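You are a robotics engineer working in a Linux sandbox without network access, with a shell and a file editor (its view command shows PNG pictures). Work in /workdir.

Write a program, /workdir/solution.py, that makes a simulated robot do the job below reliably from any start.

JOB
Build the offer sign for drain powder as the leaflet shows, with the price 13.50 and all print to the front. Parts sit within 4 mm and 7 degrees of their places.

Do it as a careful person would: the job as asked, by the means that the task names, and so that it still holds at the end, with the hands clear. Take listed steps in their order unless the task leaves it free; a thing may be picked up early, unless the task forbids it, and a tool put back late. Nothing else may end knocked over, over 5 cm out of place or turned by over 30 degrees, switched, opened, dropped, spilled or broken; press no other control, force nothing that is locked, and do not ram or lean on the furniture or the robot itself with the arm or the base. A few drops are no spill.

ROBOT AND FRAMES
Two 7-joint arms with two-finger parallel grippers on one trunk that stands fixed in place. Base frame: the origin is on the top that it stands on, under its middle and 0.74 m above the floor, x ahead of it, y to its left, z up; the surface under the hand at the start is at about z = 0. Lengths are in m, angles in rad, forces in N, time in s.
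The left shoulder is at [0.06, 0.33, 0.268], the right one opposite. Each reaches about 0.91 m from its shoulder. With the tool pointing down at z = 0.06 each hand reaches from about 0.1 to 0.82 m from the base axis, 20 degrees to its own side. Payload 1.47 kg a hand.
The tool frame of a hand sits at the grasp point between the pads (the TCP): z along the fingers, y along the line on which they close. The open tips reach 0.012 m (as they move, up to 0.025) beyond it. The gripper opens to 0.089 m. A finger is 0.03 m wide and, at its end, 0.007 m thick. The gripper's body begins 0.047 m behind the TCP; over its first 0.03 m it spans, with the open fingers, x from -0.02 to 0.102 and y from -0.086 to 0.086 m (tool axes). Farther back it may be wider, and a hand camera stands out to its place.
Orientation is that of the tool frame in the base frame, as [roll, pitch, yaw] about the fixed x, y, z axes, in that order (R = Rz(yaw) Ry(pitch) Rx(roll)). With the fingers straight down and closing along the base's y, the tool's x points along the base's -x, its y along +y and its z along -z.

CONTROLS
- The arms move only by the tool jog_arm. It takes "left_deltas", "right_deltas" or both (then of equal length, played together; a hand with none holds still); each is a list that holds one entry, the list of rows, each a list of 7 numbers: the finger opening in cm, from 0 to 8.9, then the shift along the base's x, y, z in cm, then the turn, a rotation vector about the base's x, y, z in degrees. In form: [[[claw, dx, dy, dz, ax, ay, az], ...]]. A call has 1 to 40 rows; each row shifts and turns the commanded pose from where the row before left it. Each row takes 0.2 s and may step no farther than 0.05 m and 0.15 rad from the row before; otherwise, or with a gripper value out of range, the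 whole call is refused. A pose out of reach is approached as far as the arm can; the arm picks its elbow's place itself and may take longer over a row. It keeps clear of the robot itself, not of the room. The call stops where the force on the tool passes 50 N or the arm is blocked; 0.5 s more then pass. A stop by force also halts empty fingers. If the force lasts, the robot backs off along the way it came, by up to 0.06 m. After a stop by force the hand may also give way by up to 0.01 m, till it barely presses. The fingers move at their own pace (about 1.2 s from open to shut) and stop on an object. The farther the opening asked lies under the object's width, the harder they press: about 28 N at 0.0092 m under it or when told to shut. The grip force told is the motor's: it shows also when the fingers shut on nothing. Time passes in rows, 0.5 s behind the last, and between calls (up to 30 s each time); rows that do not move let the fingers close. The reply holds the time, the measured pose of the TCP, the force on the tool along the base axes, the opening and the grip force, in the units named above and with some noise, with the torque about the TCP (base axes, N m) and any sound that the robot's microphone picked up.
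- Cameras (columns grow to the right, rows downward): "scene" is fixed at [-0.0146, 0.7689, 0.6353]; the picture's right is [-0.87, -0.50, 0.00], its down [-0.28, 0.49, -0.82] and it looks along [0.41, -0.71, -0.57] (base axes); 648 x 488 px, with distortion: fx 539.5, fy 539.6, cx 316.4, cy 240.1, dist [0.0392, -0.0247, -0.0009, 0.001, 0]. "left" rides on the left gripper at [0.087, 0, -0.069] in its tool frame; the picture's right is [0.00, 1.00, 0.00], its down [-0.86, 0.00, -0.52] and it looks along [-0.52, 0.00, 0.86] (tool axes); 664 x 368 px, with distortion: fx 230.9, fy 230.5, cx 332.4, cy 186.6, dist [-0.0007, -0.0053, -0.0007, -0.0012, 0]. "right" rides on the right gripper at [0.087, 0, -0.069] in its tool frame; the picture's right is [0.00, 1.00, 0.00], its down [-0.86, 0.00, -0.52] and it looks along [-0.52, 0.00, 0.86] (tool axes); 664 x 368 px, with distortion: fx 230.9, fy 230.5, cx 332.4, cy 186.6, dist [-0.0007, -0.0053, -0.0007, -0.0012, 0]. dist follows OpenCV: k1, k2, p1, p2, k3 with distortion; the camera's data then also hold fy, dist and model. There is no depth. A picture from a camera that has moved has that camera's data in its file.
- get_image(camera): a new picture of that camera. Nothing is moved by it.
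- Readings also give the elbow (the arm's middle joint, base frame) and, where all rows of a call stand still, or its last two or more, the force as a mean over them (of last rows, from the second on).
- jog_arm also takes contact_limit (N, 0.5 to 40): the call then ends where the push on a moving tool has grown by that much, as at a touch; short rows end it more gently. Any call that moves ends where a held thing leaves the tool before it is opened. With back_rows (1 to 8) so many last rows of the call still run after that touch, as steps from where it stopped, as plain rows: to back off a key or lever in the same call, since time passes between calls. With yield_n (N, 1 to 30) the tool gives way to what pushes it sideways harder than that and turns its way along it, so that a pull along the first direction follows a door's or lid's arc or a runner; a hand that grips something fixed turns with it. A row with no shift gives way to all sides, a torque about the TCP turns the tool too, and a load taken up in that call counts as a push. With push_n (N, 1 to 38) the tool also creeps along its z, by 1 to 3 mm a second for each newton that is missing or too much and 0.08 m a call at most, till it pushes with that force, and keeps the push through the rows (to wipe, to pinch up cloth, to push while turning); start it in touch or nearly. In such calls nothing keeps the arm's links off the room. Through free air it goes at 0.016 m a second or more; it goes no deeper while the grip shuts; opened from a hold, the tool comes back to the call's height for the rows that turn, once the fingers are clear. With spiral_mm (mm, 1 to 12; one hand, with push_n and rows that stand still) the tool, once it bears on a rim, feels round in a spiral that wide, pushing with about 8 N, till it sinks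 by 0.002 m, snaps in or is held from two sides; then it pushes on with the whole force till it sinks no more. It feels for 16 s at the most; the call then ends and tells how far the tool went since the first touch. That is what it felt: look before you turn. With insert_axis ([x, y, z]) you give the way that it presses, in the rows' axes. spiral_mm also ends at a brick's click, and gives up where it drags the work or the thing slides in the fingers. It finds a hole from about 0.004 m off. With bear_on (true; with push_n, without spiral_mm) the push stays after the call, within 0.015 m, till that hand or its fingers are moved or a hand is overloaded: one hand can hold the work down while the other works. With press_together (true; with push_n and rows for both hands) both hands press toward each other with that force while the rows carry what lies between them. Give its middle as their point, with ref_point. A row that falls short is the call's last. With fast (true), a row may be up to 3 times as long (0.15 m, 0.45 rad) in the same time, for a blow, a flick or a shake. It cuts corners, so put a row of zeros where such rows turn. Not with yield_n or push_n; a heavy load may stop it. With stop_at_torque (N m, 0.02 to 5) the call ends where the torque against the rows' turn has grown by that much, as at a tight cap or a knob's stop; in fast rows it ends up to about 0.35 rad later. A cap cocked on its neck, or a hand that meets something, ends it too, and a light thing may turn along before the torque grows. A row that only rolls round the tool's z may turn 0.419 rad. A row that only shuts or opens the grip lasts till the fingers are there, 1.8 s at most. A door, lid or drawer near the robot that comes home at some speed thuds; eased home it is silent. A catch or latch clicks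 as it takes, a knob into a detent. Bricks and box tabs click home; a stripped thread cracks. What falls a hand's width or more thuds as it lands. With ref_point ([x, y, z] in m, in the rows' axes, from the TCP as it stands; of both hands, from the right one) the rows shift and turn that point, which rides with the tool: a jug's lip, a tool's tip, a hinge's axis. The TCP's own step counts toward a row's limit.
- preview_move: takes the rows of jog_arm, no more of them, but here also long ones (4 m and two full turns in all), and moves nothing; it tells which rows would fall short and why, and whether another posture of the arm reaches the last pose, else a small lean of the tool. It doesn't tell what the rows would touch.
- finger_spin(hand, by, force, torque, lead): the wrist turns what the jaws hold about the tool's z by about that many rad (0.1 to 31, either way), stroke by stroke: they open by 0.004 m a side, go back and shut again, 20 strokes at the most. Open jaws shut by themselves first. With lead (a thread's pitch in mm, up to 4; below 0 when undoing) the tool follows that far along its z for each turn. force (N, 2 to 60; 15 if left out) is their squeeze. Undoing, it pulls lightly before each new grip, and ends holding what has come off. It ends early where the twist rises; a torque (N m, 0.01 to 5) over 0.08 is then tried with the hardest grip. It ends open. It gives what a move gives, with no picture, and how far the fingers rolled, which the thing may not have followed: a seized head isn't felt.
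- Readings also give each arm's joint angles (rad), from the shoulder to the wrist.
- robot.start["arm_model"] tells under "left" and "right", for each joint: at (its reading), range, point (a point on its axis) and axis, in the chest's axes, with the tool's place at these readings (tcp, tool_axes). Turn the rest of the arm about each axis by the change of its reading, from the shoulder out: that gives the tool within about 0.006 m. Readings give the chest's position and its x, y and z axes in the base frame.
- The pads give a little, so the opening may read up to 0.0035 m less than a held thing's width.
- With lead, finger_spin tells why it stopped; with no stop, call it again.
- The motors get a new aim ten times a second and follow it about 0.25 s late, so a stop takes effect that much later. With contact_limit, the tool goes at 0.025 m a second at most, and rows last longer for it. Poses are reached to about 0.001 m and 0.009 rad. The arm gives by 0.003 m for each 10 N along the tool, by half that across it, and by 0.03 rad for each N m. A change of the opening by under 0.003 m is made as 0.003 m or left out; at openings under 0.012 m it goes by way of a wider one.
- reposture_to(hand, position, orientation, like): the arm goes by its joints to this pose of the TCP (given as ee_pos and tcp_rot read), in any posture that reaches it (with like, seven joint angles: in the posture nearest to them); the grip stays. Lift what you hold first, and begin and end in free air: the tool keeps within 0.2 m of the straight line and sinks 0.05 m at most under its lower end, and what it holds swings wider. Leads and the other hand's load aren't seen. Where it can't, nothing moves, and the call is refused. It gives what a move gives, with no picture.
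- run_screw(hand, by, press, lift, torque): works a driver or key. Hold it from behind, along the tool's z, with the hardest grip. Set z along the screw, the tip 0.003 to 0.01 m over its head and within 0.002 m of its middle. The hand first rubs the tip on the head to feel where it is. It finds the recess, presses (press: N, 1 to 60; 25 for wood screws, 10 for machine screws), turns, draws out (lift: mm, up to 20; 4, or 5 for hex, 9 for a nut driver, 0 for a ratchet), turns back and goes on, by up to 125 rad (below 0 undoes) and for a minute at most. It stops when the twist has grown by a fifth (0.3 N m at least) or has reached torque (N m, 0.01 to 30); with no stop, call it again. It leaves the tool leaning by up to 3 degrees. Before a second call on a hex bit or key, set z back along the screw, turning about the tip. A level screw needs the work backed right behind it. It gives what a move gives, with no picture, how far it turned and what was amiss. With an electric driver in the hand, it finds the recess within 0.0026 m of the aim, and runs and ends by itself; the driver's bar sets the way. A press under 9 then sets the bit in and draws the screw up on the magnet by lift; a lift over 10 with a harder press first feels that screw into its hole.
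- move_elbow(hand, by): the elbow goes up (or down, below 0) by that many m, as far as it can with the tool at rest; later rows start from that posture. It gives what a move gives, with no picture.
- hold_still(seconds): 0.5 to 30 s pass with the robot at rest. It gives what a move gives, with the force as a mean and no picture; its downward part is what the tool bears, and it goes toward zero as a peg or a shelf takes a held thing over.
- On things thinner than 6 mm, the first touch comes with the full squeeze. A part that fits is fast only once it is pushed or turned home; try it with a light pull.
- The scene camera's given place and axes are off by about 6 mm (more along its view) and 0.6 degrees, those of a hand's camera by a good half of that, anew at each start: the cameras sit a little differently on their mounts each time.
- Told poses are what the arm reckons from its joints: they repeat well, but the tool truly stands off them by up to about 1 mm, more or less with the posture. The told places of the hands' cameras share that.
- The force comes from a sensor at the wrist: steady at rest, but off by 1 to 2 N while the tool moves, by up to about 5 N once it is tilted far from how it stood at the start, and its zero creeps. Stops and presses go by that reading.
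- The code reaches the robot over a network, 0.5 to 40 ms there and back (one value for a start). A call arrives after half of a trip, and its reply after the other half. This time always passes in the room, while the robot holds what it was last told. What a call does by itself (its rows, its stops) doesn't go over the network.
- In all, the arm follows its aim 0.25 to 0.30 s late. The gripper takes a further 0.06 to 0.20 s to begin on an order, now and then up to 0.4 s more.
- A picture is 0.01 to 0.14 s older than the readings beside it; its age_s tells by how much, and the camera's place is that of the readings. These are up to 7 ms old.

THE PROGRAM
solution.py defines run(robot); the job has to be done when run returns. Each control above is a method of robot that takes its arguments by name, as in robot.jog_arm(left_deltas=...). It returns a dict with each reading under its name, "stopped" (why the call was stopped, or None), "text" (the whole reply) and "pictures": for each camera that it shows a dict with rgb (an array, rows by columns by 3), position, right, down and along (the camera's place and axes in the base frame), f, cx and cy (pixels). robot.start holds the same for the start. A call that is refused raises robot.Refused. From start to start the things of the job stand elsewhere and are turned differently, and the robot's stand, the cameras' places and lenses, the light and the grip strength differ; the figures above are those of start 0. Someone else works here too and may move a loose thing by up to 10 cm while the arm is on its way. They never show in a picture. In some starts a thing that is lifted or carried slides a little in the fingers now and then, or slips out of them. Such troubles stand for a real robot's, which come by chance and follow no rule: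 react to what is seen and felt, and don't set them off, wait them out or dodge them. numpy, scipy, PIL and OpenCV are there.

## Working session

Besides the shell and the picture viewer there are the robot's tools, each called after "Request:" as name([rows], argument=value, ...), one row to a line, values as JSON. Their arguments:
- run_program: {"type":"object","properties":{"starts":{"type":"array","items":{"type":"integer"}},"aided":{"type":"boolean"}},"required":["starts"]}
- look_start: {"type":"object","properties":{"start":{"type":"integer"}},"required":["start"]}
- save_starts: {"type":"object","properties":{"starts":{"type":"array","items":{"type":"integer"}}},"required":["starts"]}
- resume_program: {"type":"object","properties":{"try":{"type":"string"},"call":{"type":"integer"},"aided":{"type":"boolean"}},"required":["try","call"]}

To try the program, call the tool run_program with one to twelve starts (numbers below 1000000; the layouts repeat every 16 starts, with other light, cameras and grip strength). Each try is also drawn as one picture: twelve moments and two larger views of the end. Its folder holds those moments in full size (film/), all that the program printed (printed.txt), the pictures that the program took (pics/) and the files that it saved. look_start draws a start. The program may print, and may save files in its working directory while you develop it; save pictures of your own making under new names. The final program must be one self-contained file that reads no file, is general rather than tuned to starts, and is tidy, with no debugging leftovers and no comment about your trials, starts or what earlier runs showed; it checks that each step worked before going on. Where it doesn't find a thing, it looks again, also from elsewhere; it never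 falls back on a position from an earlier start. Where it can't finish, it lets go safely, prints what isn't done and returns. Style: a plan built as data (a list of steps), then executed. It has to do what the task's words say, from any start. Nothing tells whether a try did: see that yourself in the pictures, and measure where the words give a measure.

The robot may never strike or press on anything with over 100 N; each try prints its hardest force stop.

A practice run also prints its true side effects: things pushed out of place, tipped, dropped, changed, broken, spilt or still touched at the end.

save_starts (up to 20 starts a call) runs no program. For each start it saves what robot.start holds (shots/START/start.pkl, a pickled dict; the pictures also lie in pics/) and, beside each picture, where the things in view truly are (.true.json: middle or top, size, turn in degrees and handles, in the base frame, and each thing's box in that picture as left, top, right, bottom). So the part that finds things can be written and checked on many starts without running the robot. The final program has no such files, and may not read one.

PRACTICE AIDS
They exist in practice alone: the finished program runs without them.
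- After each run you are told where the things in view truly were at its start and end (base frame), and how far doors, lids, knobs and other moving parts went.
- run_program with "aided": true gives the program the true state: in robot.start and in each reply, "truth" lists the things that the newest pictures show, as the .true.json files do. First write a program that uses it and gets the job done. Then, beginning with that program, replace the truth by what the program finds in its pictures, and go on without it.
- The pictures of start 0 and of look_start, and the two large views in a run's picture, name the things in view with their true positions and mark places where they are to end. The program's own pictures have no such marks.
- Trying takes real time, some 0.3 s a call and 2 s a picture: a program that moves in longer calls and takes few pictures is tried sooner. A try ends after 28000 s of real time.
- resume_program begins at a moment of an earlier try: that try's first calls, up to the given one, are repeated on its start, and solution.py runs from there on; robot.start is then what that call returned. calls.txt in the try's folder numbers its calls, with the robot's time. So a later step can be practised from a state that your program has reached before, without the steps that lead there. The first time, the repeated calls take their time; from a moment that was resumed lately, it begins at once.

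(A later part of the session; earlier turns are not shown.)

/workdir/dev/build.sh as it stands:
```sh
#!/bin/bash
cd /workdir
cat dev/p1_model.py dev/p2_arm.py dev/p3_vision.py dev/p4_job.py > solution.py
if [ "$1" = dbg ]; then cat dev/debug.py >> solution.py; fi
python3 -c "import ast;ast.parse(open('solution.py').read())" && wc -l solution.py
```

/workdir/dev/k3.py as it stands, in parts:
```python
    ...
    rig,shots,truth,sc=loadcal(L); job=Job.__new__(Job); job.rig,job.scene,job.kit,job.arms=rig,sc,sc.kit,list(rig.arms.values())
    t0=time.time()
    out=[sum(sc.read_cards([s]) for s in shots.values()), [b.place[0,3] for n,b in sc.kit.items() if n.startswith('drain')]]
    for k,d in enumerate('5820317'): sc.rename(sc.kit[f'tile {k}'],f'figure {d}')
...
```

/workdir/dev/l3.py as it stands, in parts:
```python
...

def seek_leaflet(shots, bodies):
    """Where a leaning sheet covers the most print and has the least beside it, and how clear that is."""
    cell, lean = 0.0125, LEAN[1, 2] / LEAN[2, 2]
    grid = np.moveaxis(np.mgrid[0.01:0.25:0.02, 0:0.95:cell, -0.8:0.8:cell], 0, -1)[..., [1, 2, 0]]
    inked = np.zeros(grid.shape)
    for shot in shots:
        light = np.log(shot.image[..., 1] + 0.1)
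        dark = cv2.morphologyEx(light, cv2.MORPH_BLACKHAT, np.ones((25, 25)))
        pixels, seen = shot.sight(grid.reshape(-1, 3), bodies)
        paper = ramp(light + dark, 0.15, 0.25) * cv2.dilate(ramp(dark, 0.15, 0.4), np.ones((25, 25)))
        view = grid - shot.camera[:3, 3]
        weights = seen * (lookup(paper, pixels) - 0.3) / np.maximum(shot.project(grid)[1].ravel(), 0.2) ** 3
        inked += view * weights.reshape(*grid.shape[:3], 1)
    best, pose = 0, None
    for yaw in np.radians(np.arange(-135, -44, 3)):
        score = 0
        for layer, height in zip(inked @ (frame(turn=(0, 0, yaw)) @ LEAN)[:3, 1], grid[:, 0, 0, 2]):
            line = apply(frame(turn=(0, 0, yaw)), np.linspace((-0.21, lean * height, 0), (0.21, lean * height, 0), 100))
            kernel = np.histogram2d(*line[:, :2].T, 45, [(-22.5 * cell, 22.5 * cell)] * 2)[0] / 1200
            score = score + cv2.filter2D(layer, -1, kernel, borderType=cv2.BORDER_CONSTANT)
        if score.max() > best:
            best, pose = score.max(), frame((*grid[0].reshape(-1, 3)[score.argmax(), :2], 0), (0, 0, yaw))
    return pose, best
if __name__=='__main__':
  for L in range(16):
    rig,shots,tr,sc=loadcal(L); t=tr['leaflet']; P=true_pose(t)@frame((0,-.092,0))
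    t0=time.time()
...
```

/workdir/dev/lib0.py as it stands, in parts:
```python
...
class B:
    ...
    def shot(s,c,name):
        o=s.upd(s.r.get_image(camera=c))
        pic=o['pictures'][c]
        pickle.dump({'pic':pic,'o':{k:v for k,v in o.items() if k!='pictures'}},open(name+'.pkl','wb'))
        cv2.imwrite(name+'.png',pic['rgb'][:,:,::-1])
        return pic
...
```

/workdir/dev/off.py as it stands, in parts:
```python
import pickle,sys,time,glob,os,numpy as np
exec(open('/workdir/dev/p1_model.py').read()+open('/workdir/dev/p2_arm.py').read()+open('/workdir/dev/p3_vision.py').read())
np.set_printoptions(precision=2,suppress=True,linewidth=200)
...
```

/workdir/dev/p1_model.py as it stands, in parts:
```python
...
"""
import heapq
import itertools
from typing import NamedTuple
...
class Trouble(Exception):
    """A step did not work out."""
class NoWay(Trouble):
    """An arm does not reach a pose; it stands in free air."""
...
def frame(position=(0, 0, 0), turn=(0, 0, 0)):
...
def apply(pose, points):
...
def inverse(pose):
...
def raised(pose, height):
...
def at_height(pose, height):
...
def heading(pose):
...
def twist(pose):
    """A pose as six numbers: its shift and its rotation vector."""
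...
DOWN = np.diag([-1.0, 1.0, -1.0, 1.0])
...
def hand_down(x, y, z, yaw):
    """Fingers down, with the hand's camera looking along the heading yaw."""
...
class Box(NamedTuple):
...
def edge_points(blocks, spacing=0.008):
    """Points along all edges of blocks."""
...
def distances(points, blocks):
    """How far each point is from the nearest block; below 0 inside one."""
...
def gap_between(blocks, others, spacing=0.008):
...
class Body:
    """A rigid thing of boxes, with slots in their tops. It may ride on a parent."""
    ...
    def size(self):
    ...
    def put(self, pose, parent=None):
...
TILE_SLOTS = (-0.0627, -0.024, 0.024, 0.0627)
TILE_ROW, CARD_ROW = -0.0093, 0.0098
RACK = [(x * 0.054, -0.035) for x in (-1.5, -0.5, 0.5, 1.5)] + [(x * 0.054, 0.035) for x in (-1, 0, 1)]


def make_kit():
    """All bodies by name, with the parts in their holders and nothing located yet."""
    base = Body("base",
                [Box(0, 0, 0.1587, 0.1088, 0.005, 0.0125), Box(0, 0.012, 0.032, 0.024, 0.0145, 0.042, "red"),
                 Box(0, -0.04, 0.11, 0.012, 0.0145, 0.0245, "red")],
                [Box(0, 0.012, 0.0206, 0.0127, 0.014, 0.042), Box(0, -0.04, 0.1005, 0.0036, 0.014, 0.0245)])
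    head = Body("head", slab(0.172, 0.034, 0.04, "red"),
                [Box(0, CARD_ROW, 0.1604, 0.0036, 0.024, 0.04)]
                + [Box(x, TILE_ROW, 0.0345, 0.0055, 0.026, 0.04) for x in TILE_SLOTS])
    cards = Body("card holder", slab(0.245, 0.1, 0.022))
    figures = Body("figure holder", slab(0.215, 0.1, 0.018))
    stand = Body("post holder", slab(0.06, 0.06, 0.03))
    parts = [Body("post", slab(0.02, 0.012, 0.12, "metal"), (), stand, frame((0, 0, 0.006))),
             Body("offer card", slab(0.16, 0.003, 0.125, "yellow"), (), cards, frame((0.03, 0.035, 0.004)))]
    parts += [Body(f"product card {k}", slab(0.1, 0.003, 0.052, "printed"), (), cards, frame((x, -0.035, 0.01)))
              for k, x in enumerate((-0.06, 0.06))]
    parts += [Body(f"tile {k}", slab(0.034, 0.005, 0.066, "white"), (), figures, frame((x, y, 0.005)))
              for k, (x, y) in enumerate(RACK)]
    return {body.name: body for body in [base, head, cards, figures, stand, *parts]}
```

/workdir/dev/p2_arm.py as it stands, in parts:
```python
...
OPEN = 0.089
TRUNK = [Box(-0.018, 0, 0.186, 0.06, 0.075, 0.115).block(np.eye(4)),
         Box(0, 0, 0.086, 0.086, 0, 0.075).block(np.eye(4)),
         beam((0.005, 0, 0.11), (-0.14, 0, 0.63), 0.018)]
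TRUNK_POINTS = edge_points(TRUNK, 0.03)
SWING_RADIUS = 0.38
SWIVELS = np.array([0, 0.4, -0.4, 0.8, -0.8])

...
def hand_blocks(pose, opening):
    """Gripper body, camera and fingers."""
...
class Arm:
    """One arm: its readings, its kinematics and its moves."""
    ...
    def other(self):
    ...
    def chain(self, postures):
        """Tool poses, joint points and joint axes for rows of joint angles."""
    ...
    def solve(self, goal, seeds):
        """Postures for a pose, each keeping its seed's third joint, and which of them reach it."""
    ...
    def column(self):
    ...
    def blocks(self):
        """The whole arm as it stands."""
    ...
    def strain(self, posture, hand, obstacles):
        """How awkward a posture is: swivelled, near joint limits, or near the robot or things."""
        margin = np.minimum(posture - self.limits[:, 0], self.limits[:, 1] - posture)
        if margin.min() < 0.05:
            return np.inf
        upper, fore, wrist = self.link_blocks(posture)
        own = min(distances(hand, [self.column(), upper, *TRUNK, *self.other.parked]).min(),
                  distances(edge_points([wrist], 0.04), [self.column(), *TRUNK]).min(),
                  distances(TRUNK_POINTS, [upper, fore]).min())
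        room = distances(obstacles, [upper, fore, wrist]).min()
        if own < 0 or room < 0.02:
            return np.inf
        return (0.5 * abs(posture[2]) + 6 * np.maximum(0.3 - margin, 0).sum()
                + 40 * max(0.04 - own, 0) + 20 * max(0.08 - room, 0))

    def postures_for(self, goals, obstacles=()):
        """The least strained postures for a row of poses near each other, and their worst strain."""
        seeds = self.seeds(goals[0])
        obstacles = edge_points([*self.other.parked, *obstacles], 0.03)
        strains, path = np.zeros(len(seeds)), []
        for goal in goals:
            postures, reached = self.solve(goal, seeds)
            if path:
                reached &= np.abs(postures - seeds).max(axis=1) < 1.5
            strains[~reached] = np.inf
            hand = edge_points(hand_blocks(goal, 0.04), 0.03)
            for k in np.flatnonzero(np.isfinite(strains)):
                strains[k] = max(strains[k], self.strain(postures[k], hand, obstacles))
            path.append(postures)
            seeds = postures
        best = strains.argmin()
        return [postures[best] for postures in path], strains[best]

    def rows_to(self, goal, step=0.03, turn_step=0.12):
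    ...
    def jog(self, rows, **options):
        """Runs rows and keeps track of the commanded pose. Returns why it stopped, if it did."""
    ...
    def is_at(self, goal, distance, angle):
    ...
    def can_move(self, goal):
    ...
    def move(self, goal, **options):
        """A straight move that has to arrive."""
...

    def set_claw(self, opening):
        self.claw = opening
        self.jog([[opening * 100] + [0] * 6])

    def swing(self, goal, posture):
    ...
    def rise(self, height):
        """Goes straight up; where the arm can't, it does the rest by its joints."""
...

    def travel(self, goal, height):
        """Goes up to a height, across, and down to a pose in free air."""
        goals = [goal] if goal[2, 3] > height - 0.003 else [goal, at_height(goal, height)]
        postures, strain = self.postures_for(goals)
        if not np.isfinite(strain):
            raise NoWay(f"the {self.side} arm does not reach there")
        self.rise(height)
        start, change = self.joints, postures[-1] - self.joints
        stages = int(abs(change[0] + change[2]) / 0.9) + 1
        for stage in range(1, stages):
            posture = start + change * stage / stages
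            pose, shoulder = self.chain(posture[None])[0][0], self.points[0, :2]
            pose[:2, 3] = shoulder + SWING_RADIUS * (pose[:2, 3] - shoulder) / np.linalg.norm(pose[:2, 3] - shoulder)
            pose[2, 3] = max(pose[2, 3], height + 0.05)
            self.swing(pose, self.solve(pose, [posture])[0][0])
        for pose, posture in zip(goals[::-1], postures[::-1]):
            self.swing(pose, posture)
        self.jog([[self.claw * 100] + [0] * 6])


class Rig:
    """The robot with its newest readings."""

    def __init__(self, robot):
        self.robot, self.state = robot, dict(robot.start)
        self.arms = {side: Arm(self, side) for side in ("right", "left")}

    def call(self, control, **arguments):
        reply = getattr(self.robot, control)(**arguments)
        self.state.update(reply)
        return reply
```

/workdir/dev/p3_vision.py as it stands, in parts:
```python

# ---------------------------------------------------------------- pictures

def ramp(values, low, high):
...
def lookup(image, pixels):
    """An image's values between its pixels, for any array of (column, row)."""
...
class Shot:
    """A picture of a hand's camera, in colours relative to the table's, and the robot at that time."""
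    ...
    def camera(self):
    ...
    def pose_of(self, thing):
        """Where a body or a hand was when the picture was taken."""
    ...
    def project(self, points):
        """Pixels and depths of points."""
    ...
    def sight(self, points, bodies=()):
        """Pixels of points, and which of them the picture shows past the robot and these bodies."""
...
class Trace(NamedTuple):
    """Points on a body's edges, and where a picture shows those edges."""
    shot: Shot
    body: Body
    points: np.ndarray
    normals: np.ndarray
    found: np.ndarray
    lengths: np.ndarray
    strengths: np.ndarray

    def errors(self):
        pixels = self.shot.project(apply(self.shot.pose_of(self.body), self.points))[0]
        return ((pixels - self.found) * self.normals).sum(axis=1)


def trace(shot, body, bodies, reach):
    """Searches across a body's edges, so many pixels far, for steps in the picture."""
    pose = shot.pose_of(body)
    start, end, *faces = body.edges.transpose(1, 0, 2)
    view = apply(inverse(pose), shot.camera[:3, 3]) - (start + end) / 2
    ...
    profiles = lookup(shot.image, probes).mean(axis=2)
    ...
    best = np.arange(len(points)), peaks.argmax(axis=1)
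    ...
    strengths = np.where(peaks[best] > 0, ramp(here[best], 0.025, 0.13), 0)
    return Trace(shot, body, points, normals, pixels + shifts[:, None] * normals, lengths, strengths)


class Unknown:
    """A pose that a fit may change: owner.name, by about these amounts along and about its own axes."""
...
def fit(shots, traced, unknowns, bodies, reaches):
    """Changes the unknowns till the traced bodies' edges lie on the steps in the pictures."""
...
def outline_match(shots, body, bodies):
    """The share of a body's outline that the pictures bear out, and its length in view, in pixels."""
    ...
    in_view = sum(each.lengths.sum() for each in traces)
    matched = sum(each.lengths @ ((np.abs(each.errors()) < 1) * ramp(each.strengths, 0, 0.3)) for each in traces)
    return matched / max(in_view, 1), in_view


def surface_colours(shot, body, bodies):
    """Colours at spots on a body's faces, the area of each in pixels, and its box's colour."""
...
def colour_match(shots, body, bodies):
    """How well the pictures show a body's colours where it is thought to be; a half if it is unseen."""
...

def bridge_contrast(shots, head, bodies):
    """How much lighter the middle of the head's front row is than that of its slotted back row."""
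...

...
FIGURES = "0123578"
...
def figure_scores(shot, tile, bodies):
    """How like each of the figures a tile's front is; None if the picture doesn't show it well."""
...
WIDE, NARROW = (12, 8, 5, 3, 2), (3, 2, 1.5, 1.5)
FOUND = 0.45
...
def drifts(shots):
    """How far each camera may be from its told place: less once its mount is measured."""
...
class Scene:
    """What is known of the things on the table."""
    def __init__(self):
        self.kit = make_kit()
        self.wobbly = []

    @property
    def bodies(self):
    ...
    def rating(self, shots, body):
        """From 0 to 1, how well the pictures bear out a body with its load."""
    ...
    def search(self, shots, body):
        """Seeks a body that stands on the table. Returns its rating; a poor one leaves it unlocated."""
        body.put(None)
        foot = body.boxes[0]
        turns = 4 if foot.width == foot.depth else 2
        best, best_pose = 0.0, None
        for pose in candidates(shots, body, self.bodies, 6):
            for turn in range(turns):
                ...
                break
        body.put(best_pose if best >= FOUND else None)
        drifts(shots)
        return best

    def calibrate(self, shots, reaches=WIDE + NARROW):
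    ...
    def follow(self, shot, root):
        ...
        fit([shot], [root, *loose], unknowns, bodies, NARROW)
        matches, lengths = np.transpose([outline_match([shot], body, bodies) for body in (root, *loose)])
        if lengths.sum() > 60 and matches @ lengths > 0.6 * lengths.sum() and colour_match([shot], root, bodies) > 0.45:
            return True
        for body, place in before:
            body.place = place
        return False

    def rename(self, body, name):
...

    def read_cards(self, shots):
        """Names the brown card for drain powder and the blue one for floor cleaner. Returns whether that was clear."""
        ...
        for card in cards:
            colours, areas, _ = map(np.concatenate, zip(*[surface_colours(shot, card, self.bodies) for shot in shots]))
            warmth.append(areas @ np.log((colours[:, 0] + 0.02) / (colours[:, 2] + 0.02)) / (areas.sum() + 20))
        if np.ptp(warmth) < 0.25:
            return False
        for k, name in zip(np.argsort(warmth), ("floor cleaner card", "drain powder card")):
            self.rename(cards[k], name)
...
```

```bash
cd /workdir; mkdir -p dev/old1 && cp dev/p?_*.py dev/debug.py dev/old1/; python3 - <<'E'
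import re
def sub(path, old, new):
    s=open(path).read(); assert s.count(old)==1,(path,old[:60],s.count(old)); open(path,'w').write(s.replace(old,new))
p1,p2,p3='dev/p1_model.py','dev/p2_arm.py','dev/p3_vision.py'
sub(p1,"import heapq\n","")
sub(p1,'''def make_kit():''','''SHEET, SHEET_LEAN = Box(0, 0, 0.42, 0.004, 0, 0.297), frame(turn=(np.radians(-28), 0, 0))
LEAFLET_TOP = 0.265


def make_kit():''')
sub(p1,'''for x in (-1, 0, 1)]


SHEET''','''for x in (-1, 0, 1)]
SHEET''')
# arms
sub(p2,'''        own = min(distances(hand, [self.column(), upper, *TRUNK, *self.other.parked]).min(),
''','''        columns = np.array([arm.points[0, :2] for arm in (self, self.other)])
        own = min(distances(hand, [upper, *TRUNK, *self.other.parked[1:]]).min(),
                  np.linalg.norm(hand[hand[:, 2] < 0.33, None, :2] - columns, axis=2).min(initial=1) - COLUMN_ROOM,
''')
sub(p2,"SWING_RADIUS = 0.38\n","COLUMN_ROOM = 0.07\nSWING_RADIUS = 0.38\n")
sub(p2,"hand_blocks(goal, 0.04), 0.03)","hand_blocks(goal, 0.058), 0.02)")
s=open(p2).read(); a=s.index("    def travel(self, goal, height):"); b=s.index("class Rig:")
s=s[:a]+'''    def route(self, goal, height):
        """Pairs of pose and posture that lead across at a height, near the shoulder, and down to a goal."""
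        goals = [goal] if goal[2, 3] > height - 0.003 else [goal, at_height(goal, height)]
        postures, strain = self.postures_for(goals)
        if not np.isfinite(strain):
            raise NoWay(f"the {self.side} arm does not reach there")
        route, change = [], postures[-1] - self.joints
        stages = int(abs(change[0] + change[2]) / 0.9) + 1
        for stage in range(1, stages):
            posture = self.joints + change * stage / stages
            pose, shoulder = self.chain(posture[None])[0][0], self.points[0, :2]
            pose[:2, 3] = shoulder + SWING_RADIUS * (pose[:2, 3] - shoulder) / np.linalg.norm(pose[:2, 3] - shoulder)
            pose[2, 3] = max(pose[2, 3], height + 0.05)
            route.append((pose, self.solve(pose, [posture])[0][0]))
        return route + list(zip(goals[::-1], postures[::-1]))

    def sweep(self, route):
        """Poses that the tool passes on a route."""
        postures = [self.joints, *(posture for _, posture in route)]
        return self.chain(np.vstack([np.linspace(a, b, 12) for a, b in zip(postures, postures[1:])]))[0]


'''+s[b:]
open(p2,'w').write(s)
sub(p2,'''    def set_claw(self, opening):
        self.claw = opening
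        self.jog([[opening * 100] + [0] * 6])
''','''    def feel(self, goal, force, step=0.03):
        """A straight move that ends at a touch of this force. Returns whether it touched."""
        return bool(self.jog(self.rows_to(goal, step), contact_limit=force))

    def set_claw(self, opening):
        self.claw = opening
        self.jog([[opening * 100] + [0] * 6])
''')
# vision
sub(p3,'''    lengths: np.ndarray
    strengths: np.ndarray

    def errors(self):
        pixels = self.shot.project(apply(self.shot.pose_of(self.body), self.points))[0]
        return ((pixels - self.found) * self.normals).sum(axis=1)
''','''    lengths: np.ndarray
    strengths: np.ndarray
    axes: np.ndarray

    def errors(self):
        pixels = self.shot.project(apply(self.shot.pose_of(self.body), self.points))[0]
        return ((pixels - self.found) * self.normals).sum(axis=1)

    def matched(self):
        """For each point, the length of edge that the picture bears out, in pixels."""
        return self.lengths * (np.abs(self.errors()) < 1) * ramp(self.strengths, 0, 0.3)
''')
sub(p3,'''    return Trace(shot, body, points, normals, pixels + shifts[:, None] * normals, lengths, strengths)
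''','''    return Trace(shot, body, points, normals, pixels + shifts[:, None] * normals, lengths, strengths,
                 np.abs(stride[seen]).argmax(axis=1))
''')
sub(p3,'''    matched = sum(each.lengths @ ((np.abs(each.errors()) < 1) * ramp(each.strengths, 0, 0.3)) for each in traces)
    return matched / max(in_view, 1), in_view
''','''    return sum(each.matched().sum() for each in traces) / max(in_view, 1), in_view


def least_match(shot, traced, bodies):
    """The share of the outlines that a picture bears out: of the edges along or across, whichever is less."""
    traces = [trace(shot, body, bodies, 2) for body in traced]
    matched, lengths, axes = map(np.concatenate, zip(*[(each.matched(), each.lengths, each.axes) for each in traces]))
    return min(matched[axes == axis].sum() / (lengths[axes == axis].sum() + 3) for axis in (0, 1))
''')
sub(p3,'''def bridge_contrast(''','''def seek_leaflet(shots, bodies):
    """The block of a sheet, facing the robot, that covers the most printed paper; None if there is too little."""
    cell = 0.0125
    grid = np.moveaxis(np.mgrid[0.01:0.25:0.02, 0:0.95:cell, -0.8:0.8:cell], 0, -1)[..., [1, 2, 0]]
    printed, brush = np.zeros(grid.shape), np.ones((25, 25))
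    for shot in shots:
        light = np.log(shot.image[..., 1] + 0.1)
        ink = cv2.morphologyEx(light, cv2.MORPH_BLACKHAT, brush)
        paper = ramp(light + ink, 0.1, 0.2) * cv2.dilate(ramp(ink, 0.15, 0.4), brush)
        pixels, seen = shot.sight(grid.reshape(-1, 3), bodies)
        weights = seen * (lookup(paper, pixels) - 0.3) / np.maximum(shot.project(grid)[1].ravel(), 0.2) ** 3
        printed += (grid - shot.camera[:3, 3]) * weights.reshape(*grid.shape[:3], 1) / len(shots)
    best, block = 0.4, None
    for yaw in np.radians(np.arange(-135, -44, 3)):
        sheet, scores = frame(turn=(0, 0, yaw)) @ SHEET_LEAN, 0
        for layer, up in zip(printed @ sheet[:3, 1], grid[:, 0, 0, 2] / sheet[2, 2]):
            line = apply(sheet, np.linspace((-SHEET.width / 2, 0, up), (SHEET.width / 2, 0, up), 100))
            kernel = np.histogram2d(*line[:, :2].T, 45, [(-22.5 * cell, 22.5 * cell)] * 2)[0] / 100 / len(grid)
            scores = scores + cv2.filter2D(layer, -1, kernel, borderType=cv2.BORDER_CONSTANT)
        if scores.max() > best:
            foot = grid[0].reshape(-1, 3)[scores.argmax()] * (1, 1, 0)
            best, block = scores.max(), SHEET.block(frame(foot) @ sheet)
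    return block


def bridge_contrast(''')
sub(p3,'''        self.wobbly = []
''','''        self.wobbly = []
        self.leaflet = None
''')
sub(p3,'''Returns its rating; a poor one leaves it unlocated."""
        body.put(None)
        foot = body.boxes[0]
        turns = 4 if foot.width == foot.depth else 2
        best, best_pose = 0.0, None
''','''Returns whether it was found."""
        foot = body.boxes[0]
        turns = 4 if foot.width == foot.depth else 2
        best, best_pose = FOUND, body.place
        body.put(None)
''')
sub(p3,'''        body.put(best_pose if best >= FOUND else None)
        drifts(shots)
        return best
''','''        body.put(best_pose)
        drifts(shots)
        return best > FOUND
''')
sub(p3,'''        matches, lengths = np.transpose([outline_match([shot], body, bodies) for body in (root, *loose)])
        if lengths.sum() > 60 and matches @ lengths > 0.6 * lengths.sum() and colour_match([shot], root, bodies) > 0.45:
            return True
        for body, place in before:
            body.place = place
        return False
''','''        if least_match(shot, [root, *loose], bodies) > 0.45:
            return True
        for body, place in before:
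            body.place = place
        return False

    def follow_held(self, shot, part):
        """Fits a part that shows its top to the camera of the hand that holds it. Returns whether it sits well."""
        arm, pads, before = part.parent, Body("pads", []), part.pose
        pads.put(frame(apply(arm.pose, (0, 0, 0.01)) - before[:3, 3]) @ before, arm)
        part.put(before, pads)
        fit([shot], [part], [Unknown(pads, "place", (0.3, 0.3, 4), (0.2, 3, 0.2))], [], (16, *WIDE))
        part.put(part.pose, arm)
        change = twist(inverse(before) @ part.pose)
        return outline_match([shot], part, [])[0] > 0.7 and abs(change[2]) < 0.01 and abs(change[4]) < 0.1

    def shows(self, shot, part):
        """Whether a picture shows a part in the slot where it is thought to be."""
        bodies, place = self.bodies, part.place
        fit([shot], [part], [Unknown(part, "place", (0.4, 0.4, 0.6), (1, 0.4, 0.5))], bodies, NARROW[1:3])
        outline, in_view = outline_match([shot], part, bodies)
        colour = 0.5 if part.boxes[0].colour in ("white", "metal") else colour_match([shot], part, bodies)
        part.place = place
        return in_view > 30 and outline + colour > 1.05
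''')
E
cat > dev/p4_job.py <<'E'


# ---------------------------------------------------------------- the job

class Fitting(NamedTuple):
    """Where a part goes: its foot in the host's frame, and how deep the two overlap there."""
    part: str
    host: str
    seat: tuple
    depth: float


GRIP_DEPTH = 0.006
ATTEMPTS = 6
OVERVIEWS = [(0.32, 0.27, -180), (0.25, 0.1, 0)]
FURTHER_VIEWS = [(0.42, 0.1, -180), (0.3, 0.45, 0), (0.3, 0.2, -90), (0.3, 0.2, 90), (0.25, 0.55, -180)]
BASE_VIEWS = [(0.24, -270), (0.19, -180), (0.17, -90)]
RIM_TRIES = np.array([(0, 0), (0, 0.8), (0, -0.8), (1, 0), (-1, 0), (1, 1), (-1, -1), (1, -1), (-1, 1),
                      (2.2, 0), (-2.2, 0), (0, 1.8), (0, -1.8), (3.4, 0), (-3.4, 0)]) / 1000
ON_THE_RIM = (0, 0.004)


def opening_for(part):
    return part.size[1] + 0.024


def grips(arm, part):
    return max(part.size[1] - 0.004, 0.001) < arm.width < part.size[1] + 0.002


def fills_view(part):
    """Whether a part in the fingers hides from the hand's camera what lies under it."""
    return part.size[1] > 0.02


def holds_for(part):
    """Ways to take a part by its faces, as the tool's pose in its frame, with a cost; cheapest first."""
    width, _, height = part.size
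    holds = []
    for pitch, shift, flip in itertools.product((0, 15, 30, 40), (0, 12, -12, 30, -30, 45, -45), (0, np.pi)):
        if abs(shift) / 1000 <= max(width / 2 - 0.02, 0):
            hold = frame((shift / 1000, 0, height - GRIP_DEPTH), (0, 0, flip)) @ DOWN
            holds.append((pitch / 20 + abs(shift) / 40 + (shift / 40) ** 2,
                          hold @ frame(turn=(0, np.radians(pitch), 0))))
    return sorted(holds, key=lambda each: each[0])


class Pickup(NamedTuple):
    """Where the part in hand came from, and the pose in which it was gripped."""
    parent: Body
    place: np.ndarray
    grasp: np.ndarray


class Job:
    def __init__(self, robot):
        self.rig, self.scene = Rig(robot), Scene()
        self.arms, self.kit = list(self.rig.arms.values()), self.scene.kit
        self.pickup = None

    # ------------------------------------------------------------ getting about

    def held_by(self, arm):
        return next((body for body in self.kit.values() if body.parent is arm), None)

    def obstacles(self, but=None):
        return [block for body in self.scene.bodies if body is not but and body.root.parent is None
                for block in body.blocks()]

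    def tallest(self, but=None):
        return max([0.13] + [edge_points([block], 1)[:, 2].max() for block in self.obstacles(but)])

    def clear_height(self, pose, part=None, hold=None):
        """The height of the TCP at which a hand, and the part it holds so, pass just over all of the kit."""
        hand = hand_blocks(pose, 0) + (part.blocks(pose @ inverse(hold)) if part else [])
        return self.tallest(part) + (0.035 if part else 0.02) + pose[2, 3] - edge_points(hand, 1)[:, 2].min()

    def may_graze_leaflet(self, arm, route):
        if self.scene.leaflet is None:
            return True
        part = self.held_by(arm)
        hand = edge_points(hand_blocks(np.eye(4), arm.claw) + (part.blocks(part.place) if part else []), 0.03)
        return distances(np.vstack([apply(pose, hand) for pose in arm.sweep(route)]), [self.scene.leaflet]).min() < 0.06

    def cross(self, arm, goal):
        """Takes a hand with its load over all things to a pose."""
        part = self.held_by(arm)
        load = (part, inverse(part.place)) if part else ()
        height = max(self.clear_height(pose, *load) for pose in (arm.pose, goal)) + (0.055 if part else 0.07)
        arm.rise(height)
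        route = arm.route(goal, height)
        if self.may_graze_leaflet(arm, route):
            height += max(LEAFLET_TOP - self.tallest(part) - 0.02, 0)
            arm.rise(height)
            route = arm.route(goal, height)
        for pose, posture in route:
            arm.swing(pose, posture)
        arm.set_claw(arm.claw)

    def park(self, arm):
        if not arm.is_at(arm.parking, 0.01, 0.1):
            self.cross(arm, arm.parking)

    def travel(self, arm, goal):
        self.park(arm.other)
        self.cross(arm, goal)

    # ------------------------------------------------------------ looking

    def look(self, arm):
        return Shot(self.rig.call("get_image", camera=arm.side)["pictures"][arm.side], arm)

    def looks(self, views):
        """A picture from each pair of arm and pose that can be reached."""
        for arm, pose in views:
            if np.isfinite(arm.postures_for([pose])[1]):
                try:
                    self.travel(arm, pose)
                except NoWay:
                    continue
                yield self.look(arm)

    def overviews(self, arms, spots):
        return [(arm, hand_down(x, arm.sign * y, 0.4, np.radians(yaw))) for arm in arms for x, y, yaw in spots]

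    def views_round(self, arm, spot):
        """Views of a spot on the table from four sides."""
        poses = [hand_down(*spot[:2], 0.4, yaw) @ frame((0.08, 0, 0)) for yaw in np.radians([-180, 0, -90, 90])]
        return [(each, pose) for each in (arm, arm.other) for pose in poses]

    def front_views(self, body, height):
        """Views of a body's front at a height, with the nearer arm first."""
        arms = sorted(self.arms, key=lambda arm: -arm.sign * body.pose[1, 3])
        views = []
        for arm, slope, side in itertools.product(arms, (42, 30), (0, 25, -25)):
            pose = (body.pose @ frame((0, 0, height), (0, 0, np.radians(90 + side))) @ DOWN
                    @ frame(turn=(0, np.radians(25 - slope), 0)) @ frame((0.033, 0, -0.22)))
            views.append((arm, raised(pose, max(self.clear_height(pose) - pose[2, 3], 0))))
        return views

    def find(self, body, shots, views):
        """Locates a body in the pictures at hand or, failing that, in new ones from the views."""
        more = self.looks(views)
        while len(shots) < 2 or not self.scene.search(shots, body):
            shot = next(more, None)
            if shot is None:
                raise Trouble(f"the {body.name} is not to be found")
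            shots = [*shots[-2:], shot]

    def find_again(self, arm, root):
        """Looks round for a thing that is not where it was."""
        self.find(root, [], self.views_round(arm, root.pose[:3, 3])
                  + self.overviews([arm, arm.other], OVERVIEWS + FURTHER_VIEWS))

    def examine(self, body, test, height=0.03, views=8):
        """Looks at a body's front, from so many places at the most, till a picture passes a test."""
        for _ in range(3):
            for shot in itertools.islice(self.looks(self.front_views(body, height)), views):
                if not self.scene.follow(shot, body.root):
                    self.find_again(shot.arm, body.root)
                    break
                if test(shot):
                    return True
            else:
                break
        return False

    def calibrate(self, arm):
        """Measures how a camera sits on its hand, from views of the base. Returns the pictures."""
        base = self.kit["base"]
        for _ in range(3):
            arm.mount, arm.calibrated = np.eye(4), False
            shots = list(self.looks(self.overviews([arm], OVERVIEWS)))
            self.find(base, shots, self.overviews([arm], FURTHER_VIEWS))
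            x, y = base.pose[:2, 3]
            close = list(self.looks([(arm, hand_down(x, y, z, np.radians(yaw))) for z, yaw in BASE_VIEWS]))
            self.scene.calibrate(shots + close)
            if close and all(least_match(shot, [base], self.scene.bodies) > 0.5 for shot in close):
                return shots + close
        raise Trouble(f"the {arm.side} camera's views of the base do not agree")

    def survey(self):
        """Finds all things and reads their print."""
        for arm in self.arms:
            arm.rise(0.33)
        shots = [shot for arm in self.arms for shot in self.calibrate(arm)]
        for name in ("head", "card holder", "figure holder", "post holder"):
            self.find(self.kit[name], shots, self.overviews(self.arms[::-1], FURTHER_VIEWS))
        self.scene.calibrate(shots, NARROW)
        ahead = [shot for shot in shots if shot.camera[0, 2] > 0.4 and shot.camera[2, 3] > 0.4]
        self.scene.leaflet = seek_leaflet(ahead, self.scene.bodies)
        if not (any(map(self.scene.read_cards, shots)) or self.examine(self.kit["card holder"], self.scene.read_cards)):
            raise Trouble("the product cards cannot be told apart")
        if not self.examine(self.kit["figure holder"], self.scene.read_figures):
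            raise Trouble("the figures cannot be read")

    # ------------------------------------------------------------ taking

    def choose_hold(self, part, seat, refused=()):
        """The arm and the hold that serve best both where the part is and at its seat."""
        things = self.obstacles(part) + [self.scene.leaflet] * (self.scene.leaflet is not None)
        best, choice = np.inf, None
        for cost, hold in holds_for(part):
            ends = [part.pose @ hold, seat @ hold]
            if cost >= best:
                break
            gap = min(gap_between(hand_blocks(pose, opening_for(part)), things) for pose in ends)
            if gap < 0.002:
                continue
            for arm in self.arms:
                if any(arm is other and np.allclose(hold, same) for other, same in refused):
                    continue
                total = cost + 100 * max(0.012 - gap, 0)
                for pose in ends:
                    if total < best:
                        heights = np.linspace(pose[2, 3], self.clear_height(pose, part, hold) + 0.055, 4)
                        total += arm.postures_for([at_height(pose, z) for z in heights], things)[1]
                if total < best:
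                    best, choice = total, (arm, hold)
        if choice is None:
            raise Trouble(f"no hand reaches the {part.name}")
        return choice

    def approach(self, part, seat):
        """Brings a hand over a part, ready to take it. Returns the arm and the hold."""
        refused = []
        while True:
            arm, hold = self.choose_hold(part, seat, refused)
            grasp = part.pose @ hold
            arm.set_claw(opening_for(part))
            try:
                self.travel(arm, at_height(grasp, self.clear_height(grasp)))
                if arm.can_move(grasp):
                    return arm, hold
            except NoWay:
                pass
            refused.append((arm, hold))

    def take(self, part, seat):
        """Picks a part up and lifts it clear."""
        arm, hold = self.approach(part, seat)
        root = part.root
        for lift in (0.04, 0):
            if not self.scene.follow(self.look(arm), root):
                self.find_again(arm, root)
                raise Trouble(f"the {root.name} was not where it had been")
            goal = raised(part.pose @ hold, lift)
            arm.move(at_height(goal, arm.aim[2, 3]))
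            arm.move(goal, contact_limit=6)
        arm.set_claw(0)
        if not grips(arm, part):
            arm.set_claw(max(opening_for(part), arm.width + 0.01))
            self.find_again(arm, root)
            raise Trouble(f"the fingers did not close on the {part.name}")
        self.pickup = Pickup(part.parent, part.place, arm.aim.copy())
        off = twist(hold @ inverse(arm.pose) @ part.pose) * (1, 0, 1, 0, 1, 0)
        part.put(arm.pose @ inverse(hold) @ frame(off[:3], off[3:]), arm)
        arm.move(raised(arm.aim, 0.035), contact_limit=12)
        arm.rise(self.clear_height(arm.aim, part, hold))
        self.check_hold(arm, part, self.look(arm) if fills_view(part) else None)

    def check_hold(self, arm, part, shot=None):
        if not grips(arm, part):
            raise Trouble(f"the {part.name} has left the fingers")
        if shot and fills_view(part) and not self.scene.follow_held(shot, part):
            self.put_back(arm, part)
            self.find_again(arm, part)
            raise Trouble(f"the {part.name} had shifted in the fingers")

    def let_go(self, arm, part, parent, place):
        arm.set_claw(opening_for(part))
        part.parent, part.place = parent, place
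        arm.move(raised(arm.aim, 0.05))

    def put_back(self, arm, part):
        """Sets the part in hand down where it came from."""
        parent, place, grasp = self.pickup
        self.travel(arm, at_height(grasp, self.clear_height(grasp, part, inverse(part.place))))
        if not arm.feel(raised(grasp, 0.04), 6):
            arm.feel(raised(grasp, -0.004), 4, 0.001)
        self.let_go(arm, part, parent, place)

    def seek(self, arm, part, fitting):
        """Finds out whether a part that is out of the fingers stands where it came from or in its seat."""
        home, seat = self.pickup[:2], (self.kit[fitting.host], frame(fitting.seat))
        near_home = np.linalg.norm(arm.pose[:2, 3] - self.pickup.grasp[:2, 3]) < 0.03
        part.parent, part.place = home
        arm.rise(self.clear_height(arm.pose))
        arm.set_claw(OPEN)
        for part.parent, part.place in [home, seat] if near_home else [seat, home]:
            if part.parent is None:
                return self.find_again(arm, part)
            if self.examine(part, lambda shot: self.scene.shows(shot, part), views=3):
                return
        part.put(None)
        raise Trouble(f"the {part.name} is neither in its holder nor in its seat")

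    # ------------------------------------------------------------ fitting

    def sight_host(self, shot, part, host):
        self.check_hold(shot.arm, part, shot)
        if not self.scene.follow(shot, host.root):
            self.find_again(shot.arm, host.root)
            raise Trouble(f"the {host.root.name} was not where it had been")

    def insert(self, part, fitting):
        """Brings a held part over its seat and lowers it till it stands deep in it."""
        arm, host, rim = part.parent, self.kit[fitting.host], fitting.depth

        def tool_at(height, aside=(0, 0)):
            return host.pose @ frame(np.add(fitting.seat, (*aside, height))) @ inverse(part.place)

        def foot_height():
            return (inverse(host.pose) @ part.pose)[2, 3] - fitting.seat[2]

        def touch_down(aside):
            if not (arm.feel(tool_at(rim + 0.007, aside), 6) or arm.feel(tool_at(-0.005, aside), 4, 0.001)):
                raise Trouble(f"the {part.name} did not meet the {host.name}")
            self.check_hold(arm, part)

        high = self.clear_height(tool_at(0), part, inverse(part.place))
        sides = (0.09, -0.09) if fills_view(part) else (0,)
        shot = next(self.looks([(arm, at_height(tool_at(0, (0, side)), high)) for side in sides]), None)
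        if shot is None:
            raise Trouble(f"the {arm.side} hand does not reach the {host.name}")
        self.sight_host(shot, part, host)
        for attempt, aside in enumerate(RIM_TRIES):
            arm.move(at_height(tool_at(0), arm.aim[2, 3]))
            if not arm.feel(tool_at(rim + 0.012), 6):
                if not fills_view(part):
                    self.sight_host(self.look(arm), part, host)
                arm.move(at_height(tool_at(0, aside), arm.aim[2, 3]))
                touch_down(aside)
            self.check_hold(arm, part)
            if foot_height() < rim - 0.006:
                return
            arm.move(raised(arm.aim, 0.01 if attempt else rim + 0.008))
            if not attempt:
                # A part that has slid in the fingers also stops high: a touch on the rim tells how it hangs.
                arm.move(at_height(tool_at(0, ON_THE_RIM), arm.aim[2, 3]))
                touch_down(ON_THE_RIM)
                part.put(raised(part.pose, rim - foot_height()), arm)
                arm.move(raised(arm.aim, 0.012))
        if fills_view(part):
            self.put_back(arm, part)
        raise Trouble(f"the {part.name} did not go in")

    def assemble(self, fitting):
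        """Fits a part; after a mishap it finds out how things stand and goes on from there."""
        part, host = self.kit[fitting.part], self.kit[fitting.host]
        for _ in range(ATTEMPTS):
            try:
                if isinstance(part.parent, Arm) and not grips(part.parent, part):
                    self.seek(part.parent, part, fitting)
                if part.parent is not host and not isinstance(part.parent, Arm):
                    self.take(part, host.pose @ frame(fitting.seat))
                if part.parent is not host:
                    arm = part.parent
                    self.insert(part, fitting)
                    self.let_go(arm, part, host, frame(fitting.seat))
                    shot = self.look(arm)
                    if not (self.scene.follow(shot, host.root) and self.scene.shows(shot, part)):
                        self.seek(arm, part, fitting)
            except Trouble as trouble:
                if not part.located:
                    raise
                print(f"While fitting the {part.name}: {trouble}.")
            if part.parent is host:
                if any(other.host == part.name for other in FITTINGS):
                    self.scene.wobbly.append(part)
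                return
        raise Trouble(f"it failed {ATTEMPTS} times")

    def inspect(self):
        """Looks from the front for every part of the sign, and reads the price."""
        unseen = {fitting.part for fitting in FITTINGS}

        def all_seen(shot):
            for name in sorted(unseen):
                if name.startswith("figure"):
                    scores = figure_scores(shot, self.kit[name], self.scene.bodies)
                    if scores is None or FIGURES[scores.argmax()] != name[-1]:
                        continue
                if self.scene.shows(shot, self.kit[name]):
                    unseen.remove(name)
            return not unseen

        if not self.examine(self.kit["base"], all_seen, height=0.15, views=4):
            raise Trouble(f"no picture shows these in their places: {', '.join(sorted(unseen))}")

    def withdraw(self, arm):
        """Sets down what a hand still holds and takes it out of the way."""
        part = self.held_by(arm)
        if part and grips(arm, part):
            self.put_back(arm, part)
        self.park(arm)


PRICE = "1350"
FITTINGS = [Fitting("drain powder card", "base", (0, -0.04, 0.014), 0.0105),
            Fitting("post", "base", (0, 0.012, 0.014), 0.028),
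            Fitting("head", "post", (0, 0, 0.1), 0.02),
            *(Fitting(f"figure {figure}", "head", (x, TILE_ROW, 0.026), 0.014) for figure, x in zip(PRICE, TILE_SLOTS)),
            Fitting("offer card", "head", (0, CARD_ROW, 0.024), 0.016)]
PLAN = [("find the parts", Job.survey, ()),
        *((f"fit the {fitting.part}", Job.assemble, (fitting,)) for fitting in FITTINGS),
        ("check the sign", Job.inspect, ())]


def run(robot):
    job = Job(robot)
    for done, (task, action, arguments) in enumerate(PLAN):
        try:
            action(job, *arguments)
        except Trouble as trouble:
            print(f"Stopped: {trouble}. Not done: {', '.join(step[0] for step in PLAN[done:])}.")
            break
        print(f"Done: {task}.")
    for arm in job.arms:
        try:
            job.withdraw(arm)
        except Trouble as trouble:
            print(f"The {arm.side} hand is not clear: {trouble}.")
E
python3 - <<'E'
def sub(path, old, new):
    s=open(path).read(); assert s.count(old)==1,(path,old[:60],s.count(old)); open(path,'w').write(s.replace(old,new))
p3='/workdir/dev/p3_vision.py'
sub(p3,'''    def read_cards(self, shots):''','''    def read_cards(self, shot):''')
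sub(p3,'''            colours, areas, _ = map(np.concatenate, zip(*[surface_colours(shot, card, self.bodies) for shot in shots]))
''','''            colours, areas, _ = surface_colours(shot, card, self.bodies)
''')
E
cat > dev/debug.py <<'E'


# ======== DEBUG
import pickle, time
np.set_printoptions(precision=1, suppress=True, linewidth=200)
TN = {'base': 'sign base', 'head': 'sign head', 'post': 'sign post', **{f'figure {d}': f'figure {w} tile' for d, w in zip('0123578', 'zero one two three five seven eight'.split())}}
import builtins
_print = builtins.print
def log(*a):
    with open('log.txt', 'a') as f: _print(*a, file=f)
def print(*a):
    log(*a)
    t = ' '.join(map(str, a))
    if not t.startswith(('   [', 'Done')): _print(t[:200])
_call = Rig.call
def call(self, control, **a):
    self.n = getattr(self, 'n', 0) + 1
    r = _call(self, control, **a)
    if r.get('stopped'):
        side = a.get('hand') or ('left' if 'left_deltas' in a else 'right')
        print(f'   [{self.n}] {control} STOP {r["stopped"][:75]}', np.array(r.get(f'{side}_wrist_force', [0])), np.array(r[f'{side}_ee_pos']) * 1000, 'w', r[f'{side}_gripper_width'], 't', r['t'])
    for line in r.get('text', '').split('\n'):
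        if 'sound' in line.lower(): print(f'   [{self.n}]', line)
    return r
Rig.call = call
def versus(job, body):
    t = {t['name']: t for t in job.rig.state.get('truth', [])}.get(TN.get(body.name, body.name))
    if not t or not body.located: return ''
    c = apply(body.pose, (0, 0, t['size'][2] / 2))
    return f"{body.name} err {(c - t['centre']) * 1000} yaw {(np.degrees(heading(body.pose)) - t['yaw'] + 90) % 180 - 90:.1f} tilt {t['tilt']}"
_init = Job.__init__
def init(self, robot):
    global JOB
    JOB = self; _init(self, robot); self.rig.n = 0
Job.__init__ = init
_look = Job.look
def look(self, arm):
    s = _look(self, arm)
    ref = lambda p: None if p is None else p.name if isinstance(p, Body) else p.side
    pickle.dump({'pic': s.lens, 'state': {k: v for k, v in self.rig.state.items() if k != 'pictures'}, 'side': arm.side, 'leaflet': self.scene.leaflet,
                 'kit': [(b.name, [tuple(x) for x in b.boxes], [tuple(x) for x in b.slots], ref(b.parent), b.place) for b in self.kit.values()], 'wobbly': [b.name for b in self.scene.wobbly],
                 'mounts': {a.side: (a.mount, a.calibrated) for a in self.arms}}, open(f's{self.rig.n:03d}.pkl', 'wb'))
    h = self.held_by(arm)
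    if h: print(f'   [{self.rig.n}] held', versus(self, h), 'w', arm.width)
    return s
Job.look = look
def wrap(cls, name, say):
    f = getattr(cls, name)
    def g(self, *a, **k):
        r = f(self, *a, **k); t = say(self, r, *a)
        if t: print(f'   [{JOB.rig.n}] {name}', t)
        return r
    setattr(cls, name, g)
_follow = Scene.follow
def follow(self, shot, root):
    p = root.pose; ok = _follow(self, shot, root); tr = [root] + [w for w in self.wobbly if w.root is root]
    print(f'   [{JOB.rig.n}] follow', ok, root.name, 'by', (root.pose - p)[:3, 3] * 1000, f'{least_match(shot, tr, self.bodies):.2f}', *[f'{versus(JOB, b)} |' for b in tr])
    return ok
Scene.follow = follow
wrap(Scene, 'search', lambda s, r, shots, b: f'{r} {b.name} {s.rating(shots, b) if b.located else 0:.2f} {versus(JOB, b)}')
wrap(Scene, 'shows', lambda s, r, shot, b: f'{r} {b.name} {outline_match([shot], b, s.bodies)[0]:.2f} {versus(JOB, b)}')
wrap(Scene, 'follow_held', lambda s, r, shot, b: f'{r} {outline_match([shot], b, [])[0]:.2f} {versus(JOB, b)}')
wrap(Job, 'choose_hold', lambda s, r, part, *a: f'{part.name} {r[0].side} shift {r[1][0, 3] * 1000:.0f} pitch {np.degrees(np.arccos(-r[1][2, 2])):.0f} x {r[1][0, 0]:.0f}')
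wrap(Job, 'insert', lambda s, r, part, f: f"{((inverse(s.kit[f.host].pose) @ part.pose)[:3, 3] - f.seat) * 1000} t {s.rig.state['t']}")
wrap(Job, 'may_graze_leaflet', lambda s, r, *a: r and s.scene.leaflet is not None and 'GRAZE')
wrap(Job, 'survey', lambda s, r: 'leaflet ' + ('NONE' if s.scene.leaflet is None else f'{s.scene.leaflet[0][:2, 3] * 1000} {np.degrees(heading(s.scene.leaflet[0])):.0f}'))
wrap(Job, 'put_back', lambda s, r, *a: 'PUTBACK')
wrap(Job, 'seek', lambda s, r, arm, part, f: f'SEEK found {part.name} in {part.parent and part.parent.name}')
wrap(Arm, 'can_move', lambda s, r, g: not r and f'CANNOT {s.side} {g[:3, 3] * 1000}')
_swing = Arm.swing
def swing(self, goal, posture):
    try: _swing(self, goal, posture)
    except NoWay as t:
        print(f'   [{self.rig.n}] NOWAY', self.side, goal[:3, 3] * 1000, goal[:3, 2], str(t)[:150]); raise
Arm.swing = swing
E
cat > dev/sum.sh <<'E'
#!/bin/bash
# summary of the logs of a run number
for d in $(ls -d /workdir/runs/$1_start* | sort -t t -k3 -V); do echo "== $(basename $d) $(grep -c '^Done' $d/log.txt) done; stops $(grep -c 'STOP' $d/log.txt) graze $(grep -c GRAZE $d/log.txt)"; grep -E "left the tool|NOWAY|CANNOT|False|NONE|While|Stopped|PUTBACK|SEEK|sound|not clear" $d/log.txt | cut -c1-${2:-200}; done
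E
dev/build.sh dbg; python3 -m pyflakes solution.py 2>/dev/null | head
```

```text
1484 solution.py
```

```bash
cd /workdir
sed -i 's/sc.read_cards(\[s\])/sc.read_cards(s)/; s/job.front_views(sc.kit\[.figure holder.\])/job.front_views(sc.kit["figure holder"],.03)/; s/    t0=time.time()/    t0=time.time(); sc.leaflet=seek_leaflet([s for s in shots.values() if s.camera[0,2]>.4 and s.camera[2,3]>.4],sc.bodies); assert sc.leaflet/' dev/k3.py; export OMP_NUM_THREADS=1; (python3 dev/k3.py 0 1 2 3 4 5 6 7 > /tmp/a.txt &  python3 dev/k3.py 8 9 10 11 12 13 14 15 > /tmp/b.txt; wait); cat /tmp/a.txt /tmp/b.txt | sed 's/ s0 p0//g; s/np.float64//' | cut -c1-230
```

```text
0 | 3s | 8 | [(-0.06)] | 0 | r+ 0.0/0.0 | r+ 0.0/0.0 | l- 0.0/0.0 | l+ 0.0/0.0 | l+ 0.0/0.0 | l+ 0.4/0.0 | l+ 0.0/0.0 | r+ 0.0/0.0 | 0
1 | 3s | 8 | [(-0.06)] | 0 | l+ 0.0/0.0 | r+ s0 p15 0.1/0.0 | l+ 0.0/0.0 | l+ 0.0/0.0 | l+ 0.0/0.0 | l+ 0.0/0.0 | l- s0 p15 0.7/0.0 | r+ 0.0/0.0 | 0
2 | 4s | 7 | [(-0.06)] | 0 | l- s-12 p0 0.0/0.0 | l+ 1.1/0.0 | l+ s-30 p0 0.3/0.0 | r+ 0.0/0.0 | l+ 0.0/0.0 | r+ 0.0/0.0 | l+ 0.0/0.0 | r+ 0.0/0.0 | 0
3 | 4s | 7 | [(-0.06)] | 0 | r+ 0.8/0.0 | r+ 0.0/0.0 | l- 0.0/0.0 | l+ 0.0/0.0 | l+ 0.0/0.0 | l+ 0.0/0.0 | l+ 0.0/0.0 | r+ 0.0/0.0 | 0
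4 | 3s | 8 | [(-0.06)] | 0 | r- 0.0/0.0 | r+ 0.0/0.0 | l+ s12 p0 0.3/0.0 | l+ 0.0/0.0 | l+ 0.0/0.0 | l+ 0.0/0.0 | l+ 0.0/0.0 | r+ 0.0/0.0 | 0
5 | 5s | 7 | [(-0.06)] | 0 | r+ 0.0/0.2 | r+ 0.0/0.0 | l- s0 p30 0.0/0.0 | r+ 0.0/0.0 | r+ 0.0/0.0 | r+ 0.0/0.0 | l+ 0.0/0.0 | r+ 0.0/0.0 | 0
6 | 9s | 8 | [(-0.06)] | 1 | l+ 0.0/0.0 | r- 0.3/0.0 | l- s0 p40 1.5/0.1 | l+ 0.0/0.0 | l+ 0.0/0.0 | l- 0.9/0.0 | l- 0.8/0.0 | r+ 0.0/0.0 | 0
7 | 3s | 8 | [(-0.06)] | 0 | l+ 0.0/0.0 | r+ 0.0/0.0 | l+ 0.3/0.0 | r+ 0.0/0.0 | l+ 0.0/0.0 | l+ 0.0/0.0 | l+ 0.0/0.0 | r- 0.1/0.0 | 0
8 | 3s | 8 | [(-0.06)] | 0 | l+ 0.0/0.2 | r- 0.4/0.0 | l+ 0.3/0.0 | l+ 0.0/0.0 | l+ 0.0/0.0 | l- 1.2/0.0 | r- s0 p15 0.1/0.1 | r+ 0.0/0.0 | 0
9 | 4s | 8 | [(-0.06)] | 2 | r+ 0.0/0.0 | r+ 0.2/0.0 | l+ 0.7/0.0 | l- 0.0/0.0 | l+ 0.0/0.0 | l- s0 p15 0.0/0.0 | r+ 0.0/0.0 | r+ 0.0/0.0 | 0
10 | 3s | 8 | [(-0.06)] | 0 | l+ 0.0/0.0 | r+ 0.0/0.0 | l+ 0.5/0.0 | l+ 0.0/0.0 | l+ 0.0/0.0 | l+ 0.1/0.0 | l+ 0.0/0.0 | r+ 0.0/0.0 | 0
11 | 8s | 7 | [(-0.06)] | 0 | l- s0 p15 0.0/0.0 | r+ 1.6/0.0 | l+ s0 p15 1.8/0.2 | r+ 0.0/0.0 | r+ 0.0/0.0 | r+ 0.2/0.0 | l- 0.0/0.0 | r+ 0.0/0.0 | 0
12 | 3s | 8 | [(-0.06)] | 0 | r+ 0.0/0.0 | r- 0.1/0.0 | l- 0.4/0.0 | l+ 0.0/0.0 | l+ 0.0/0.0 | l+ 0.0/0.0 | l+ 0.0/0.0 | r+ 0.0/0.0 | 0
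13 | 5s | 5 | [(-0.06)] | 0 | r+ 0.0/0.8 | r+ 0.0/0.0 | r+ s0 p30 0.4/0.0 | r+ 0.0/0.0 | r+ 0.0/0.0 | r+ 0.0/0.0 | r+ 0.0/0.0 | r+ 0.0/0.0 | 0
14 | 4s | 8 | [(-0.06)] | 4 | r+ 0.0/0.0 | r+ s0 p15 0.4/0.0 | l- 0.0/0.0 | l+ 0.8/0.0 | l+ 0.7/0.0 | l- s0 p30 0.2/0.0 | r+ s0 p15 0.0/0.0 | r+ 0.0/0.0 | 0
15 | 8s | 7 | [(-0.06)] | 0 | r+ 0.0/0.0 | l+ 0.0/0.0 | r+ s30 p40 2.4/0.0 | r+ 0.0/0.0 | l+ 0.0/0.0 | l+ 0.0/0.0 | l+ 0.0/0.0 | r+ 0.0/0.0 | 0
```

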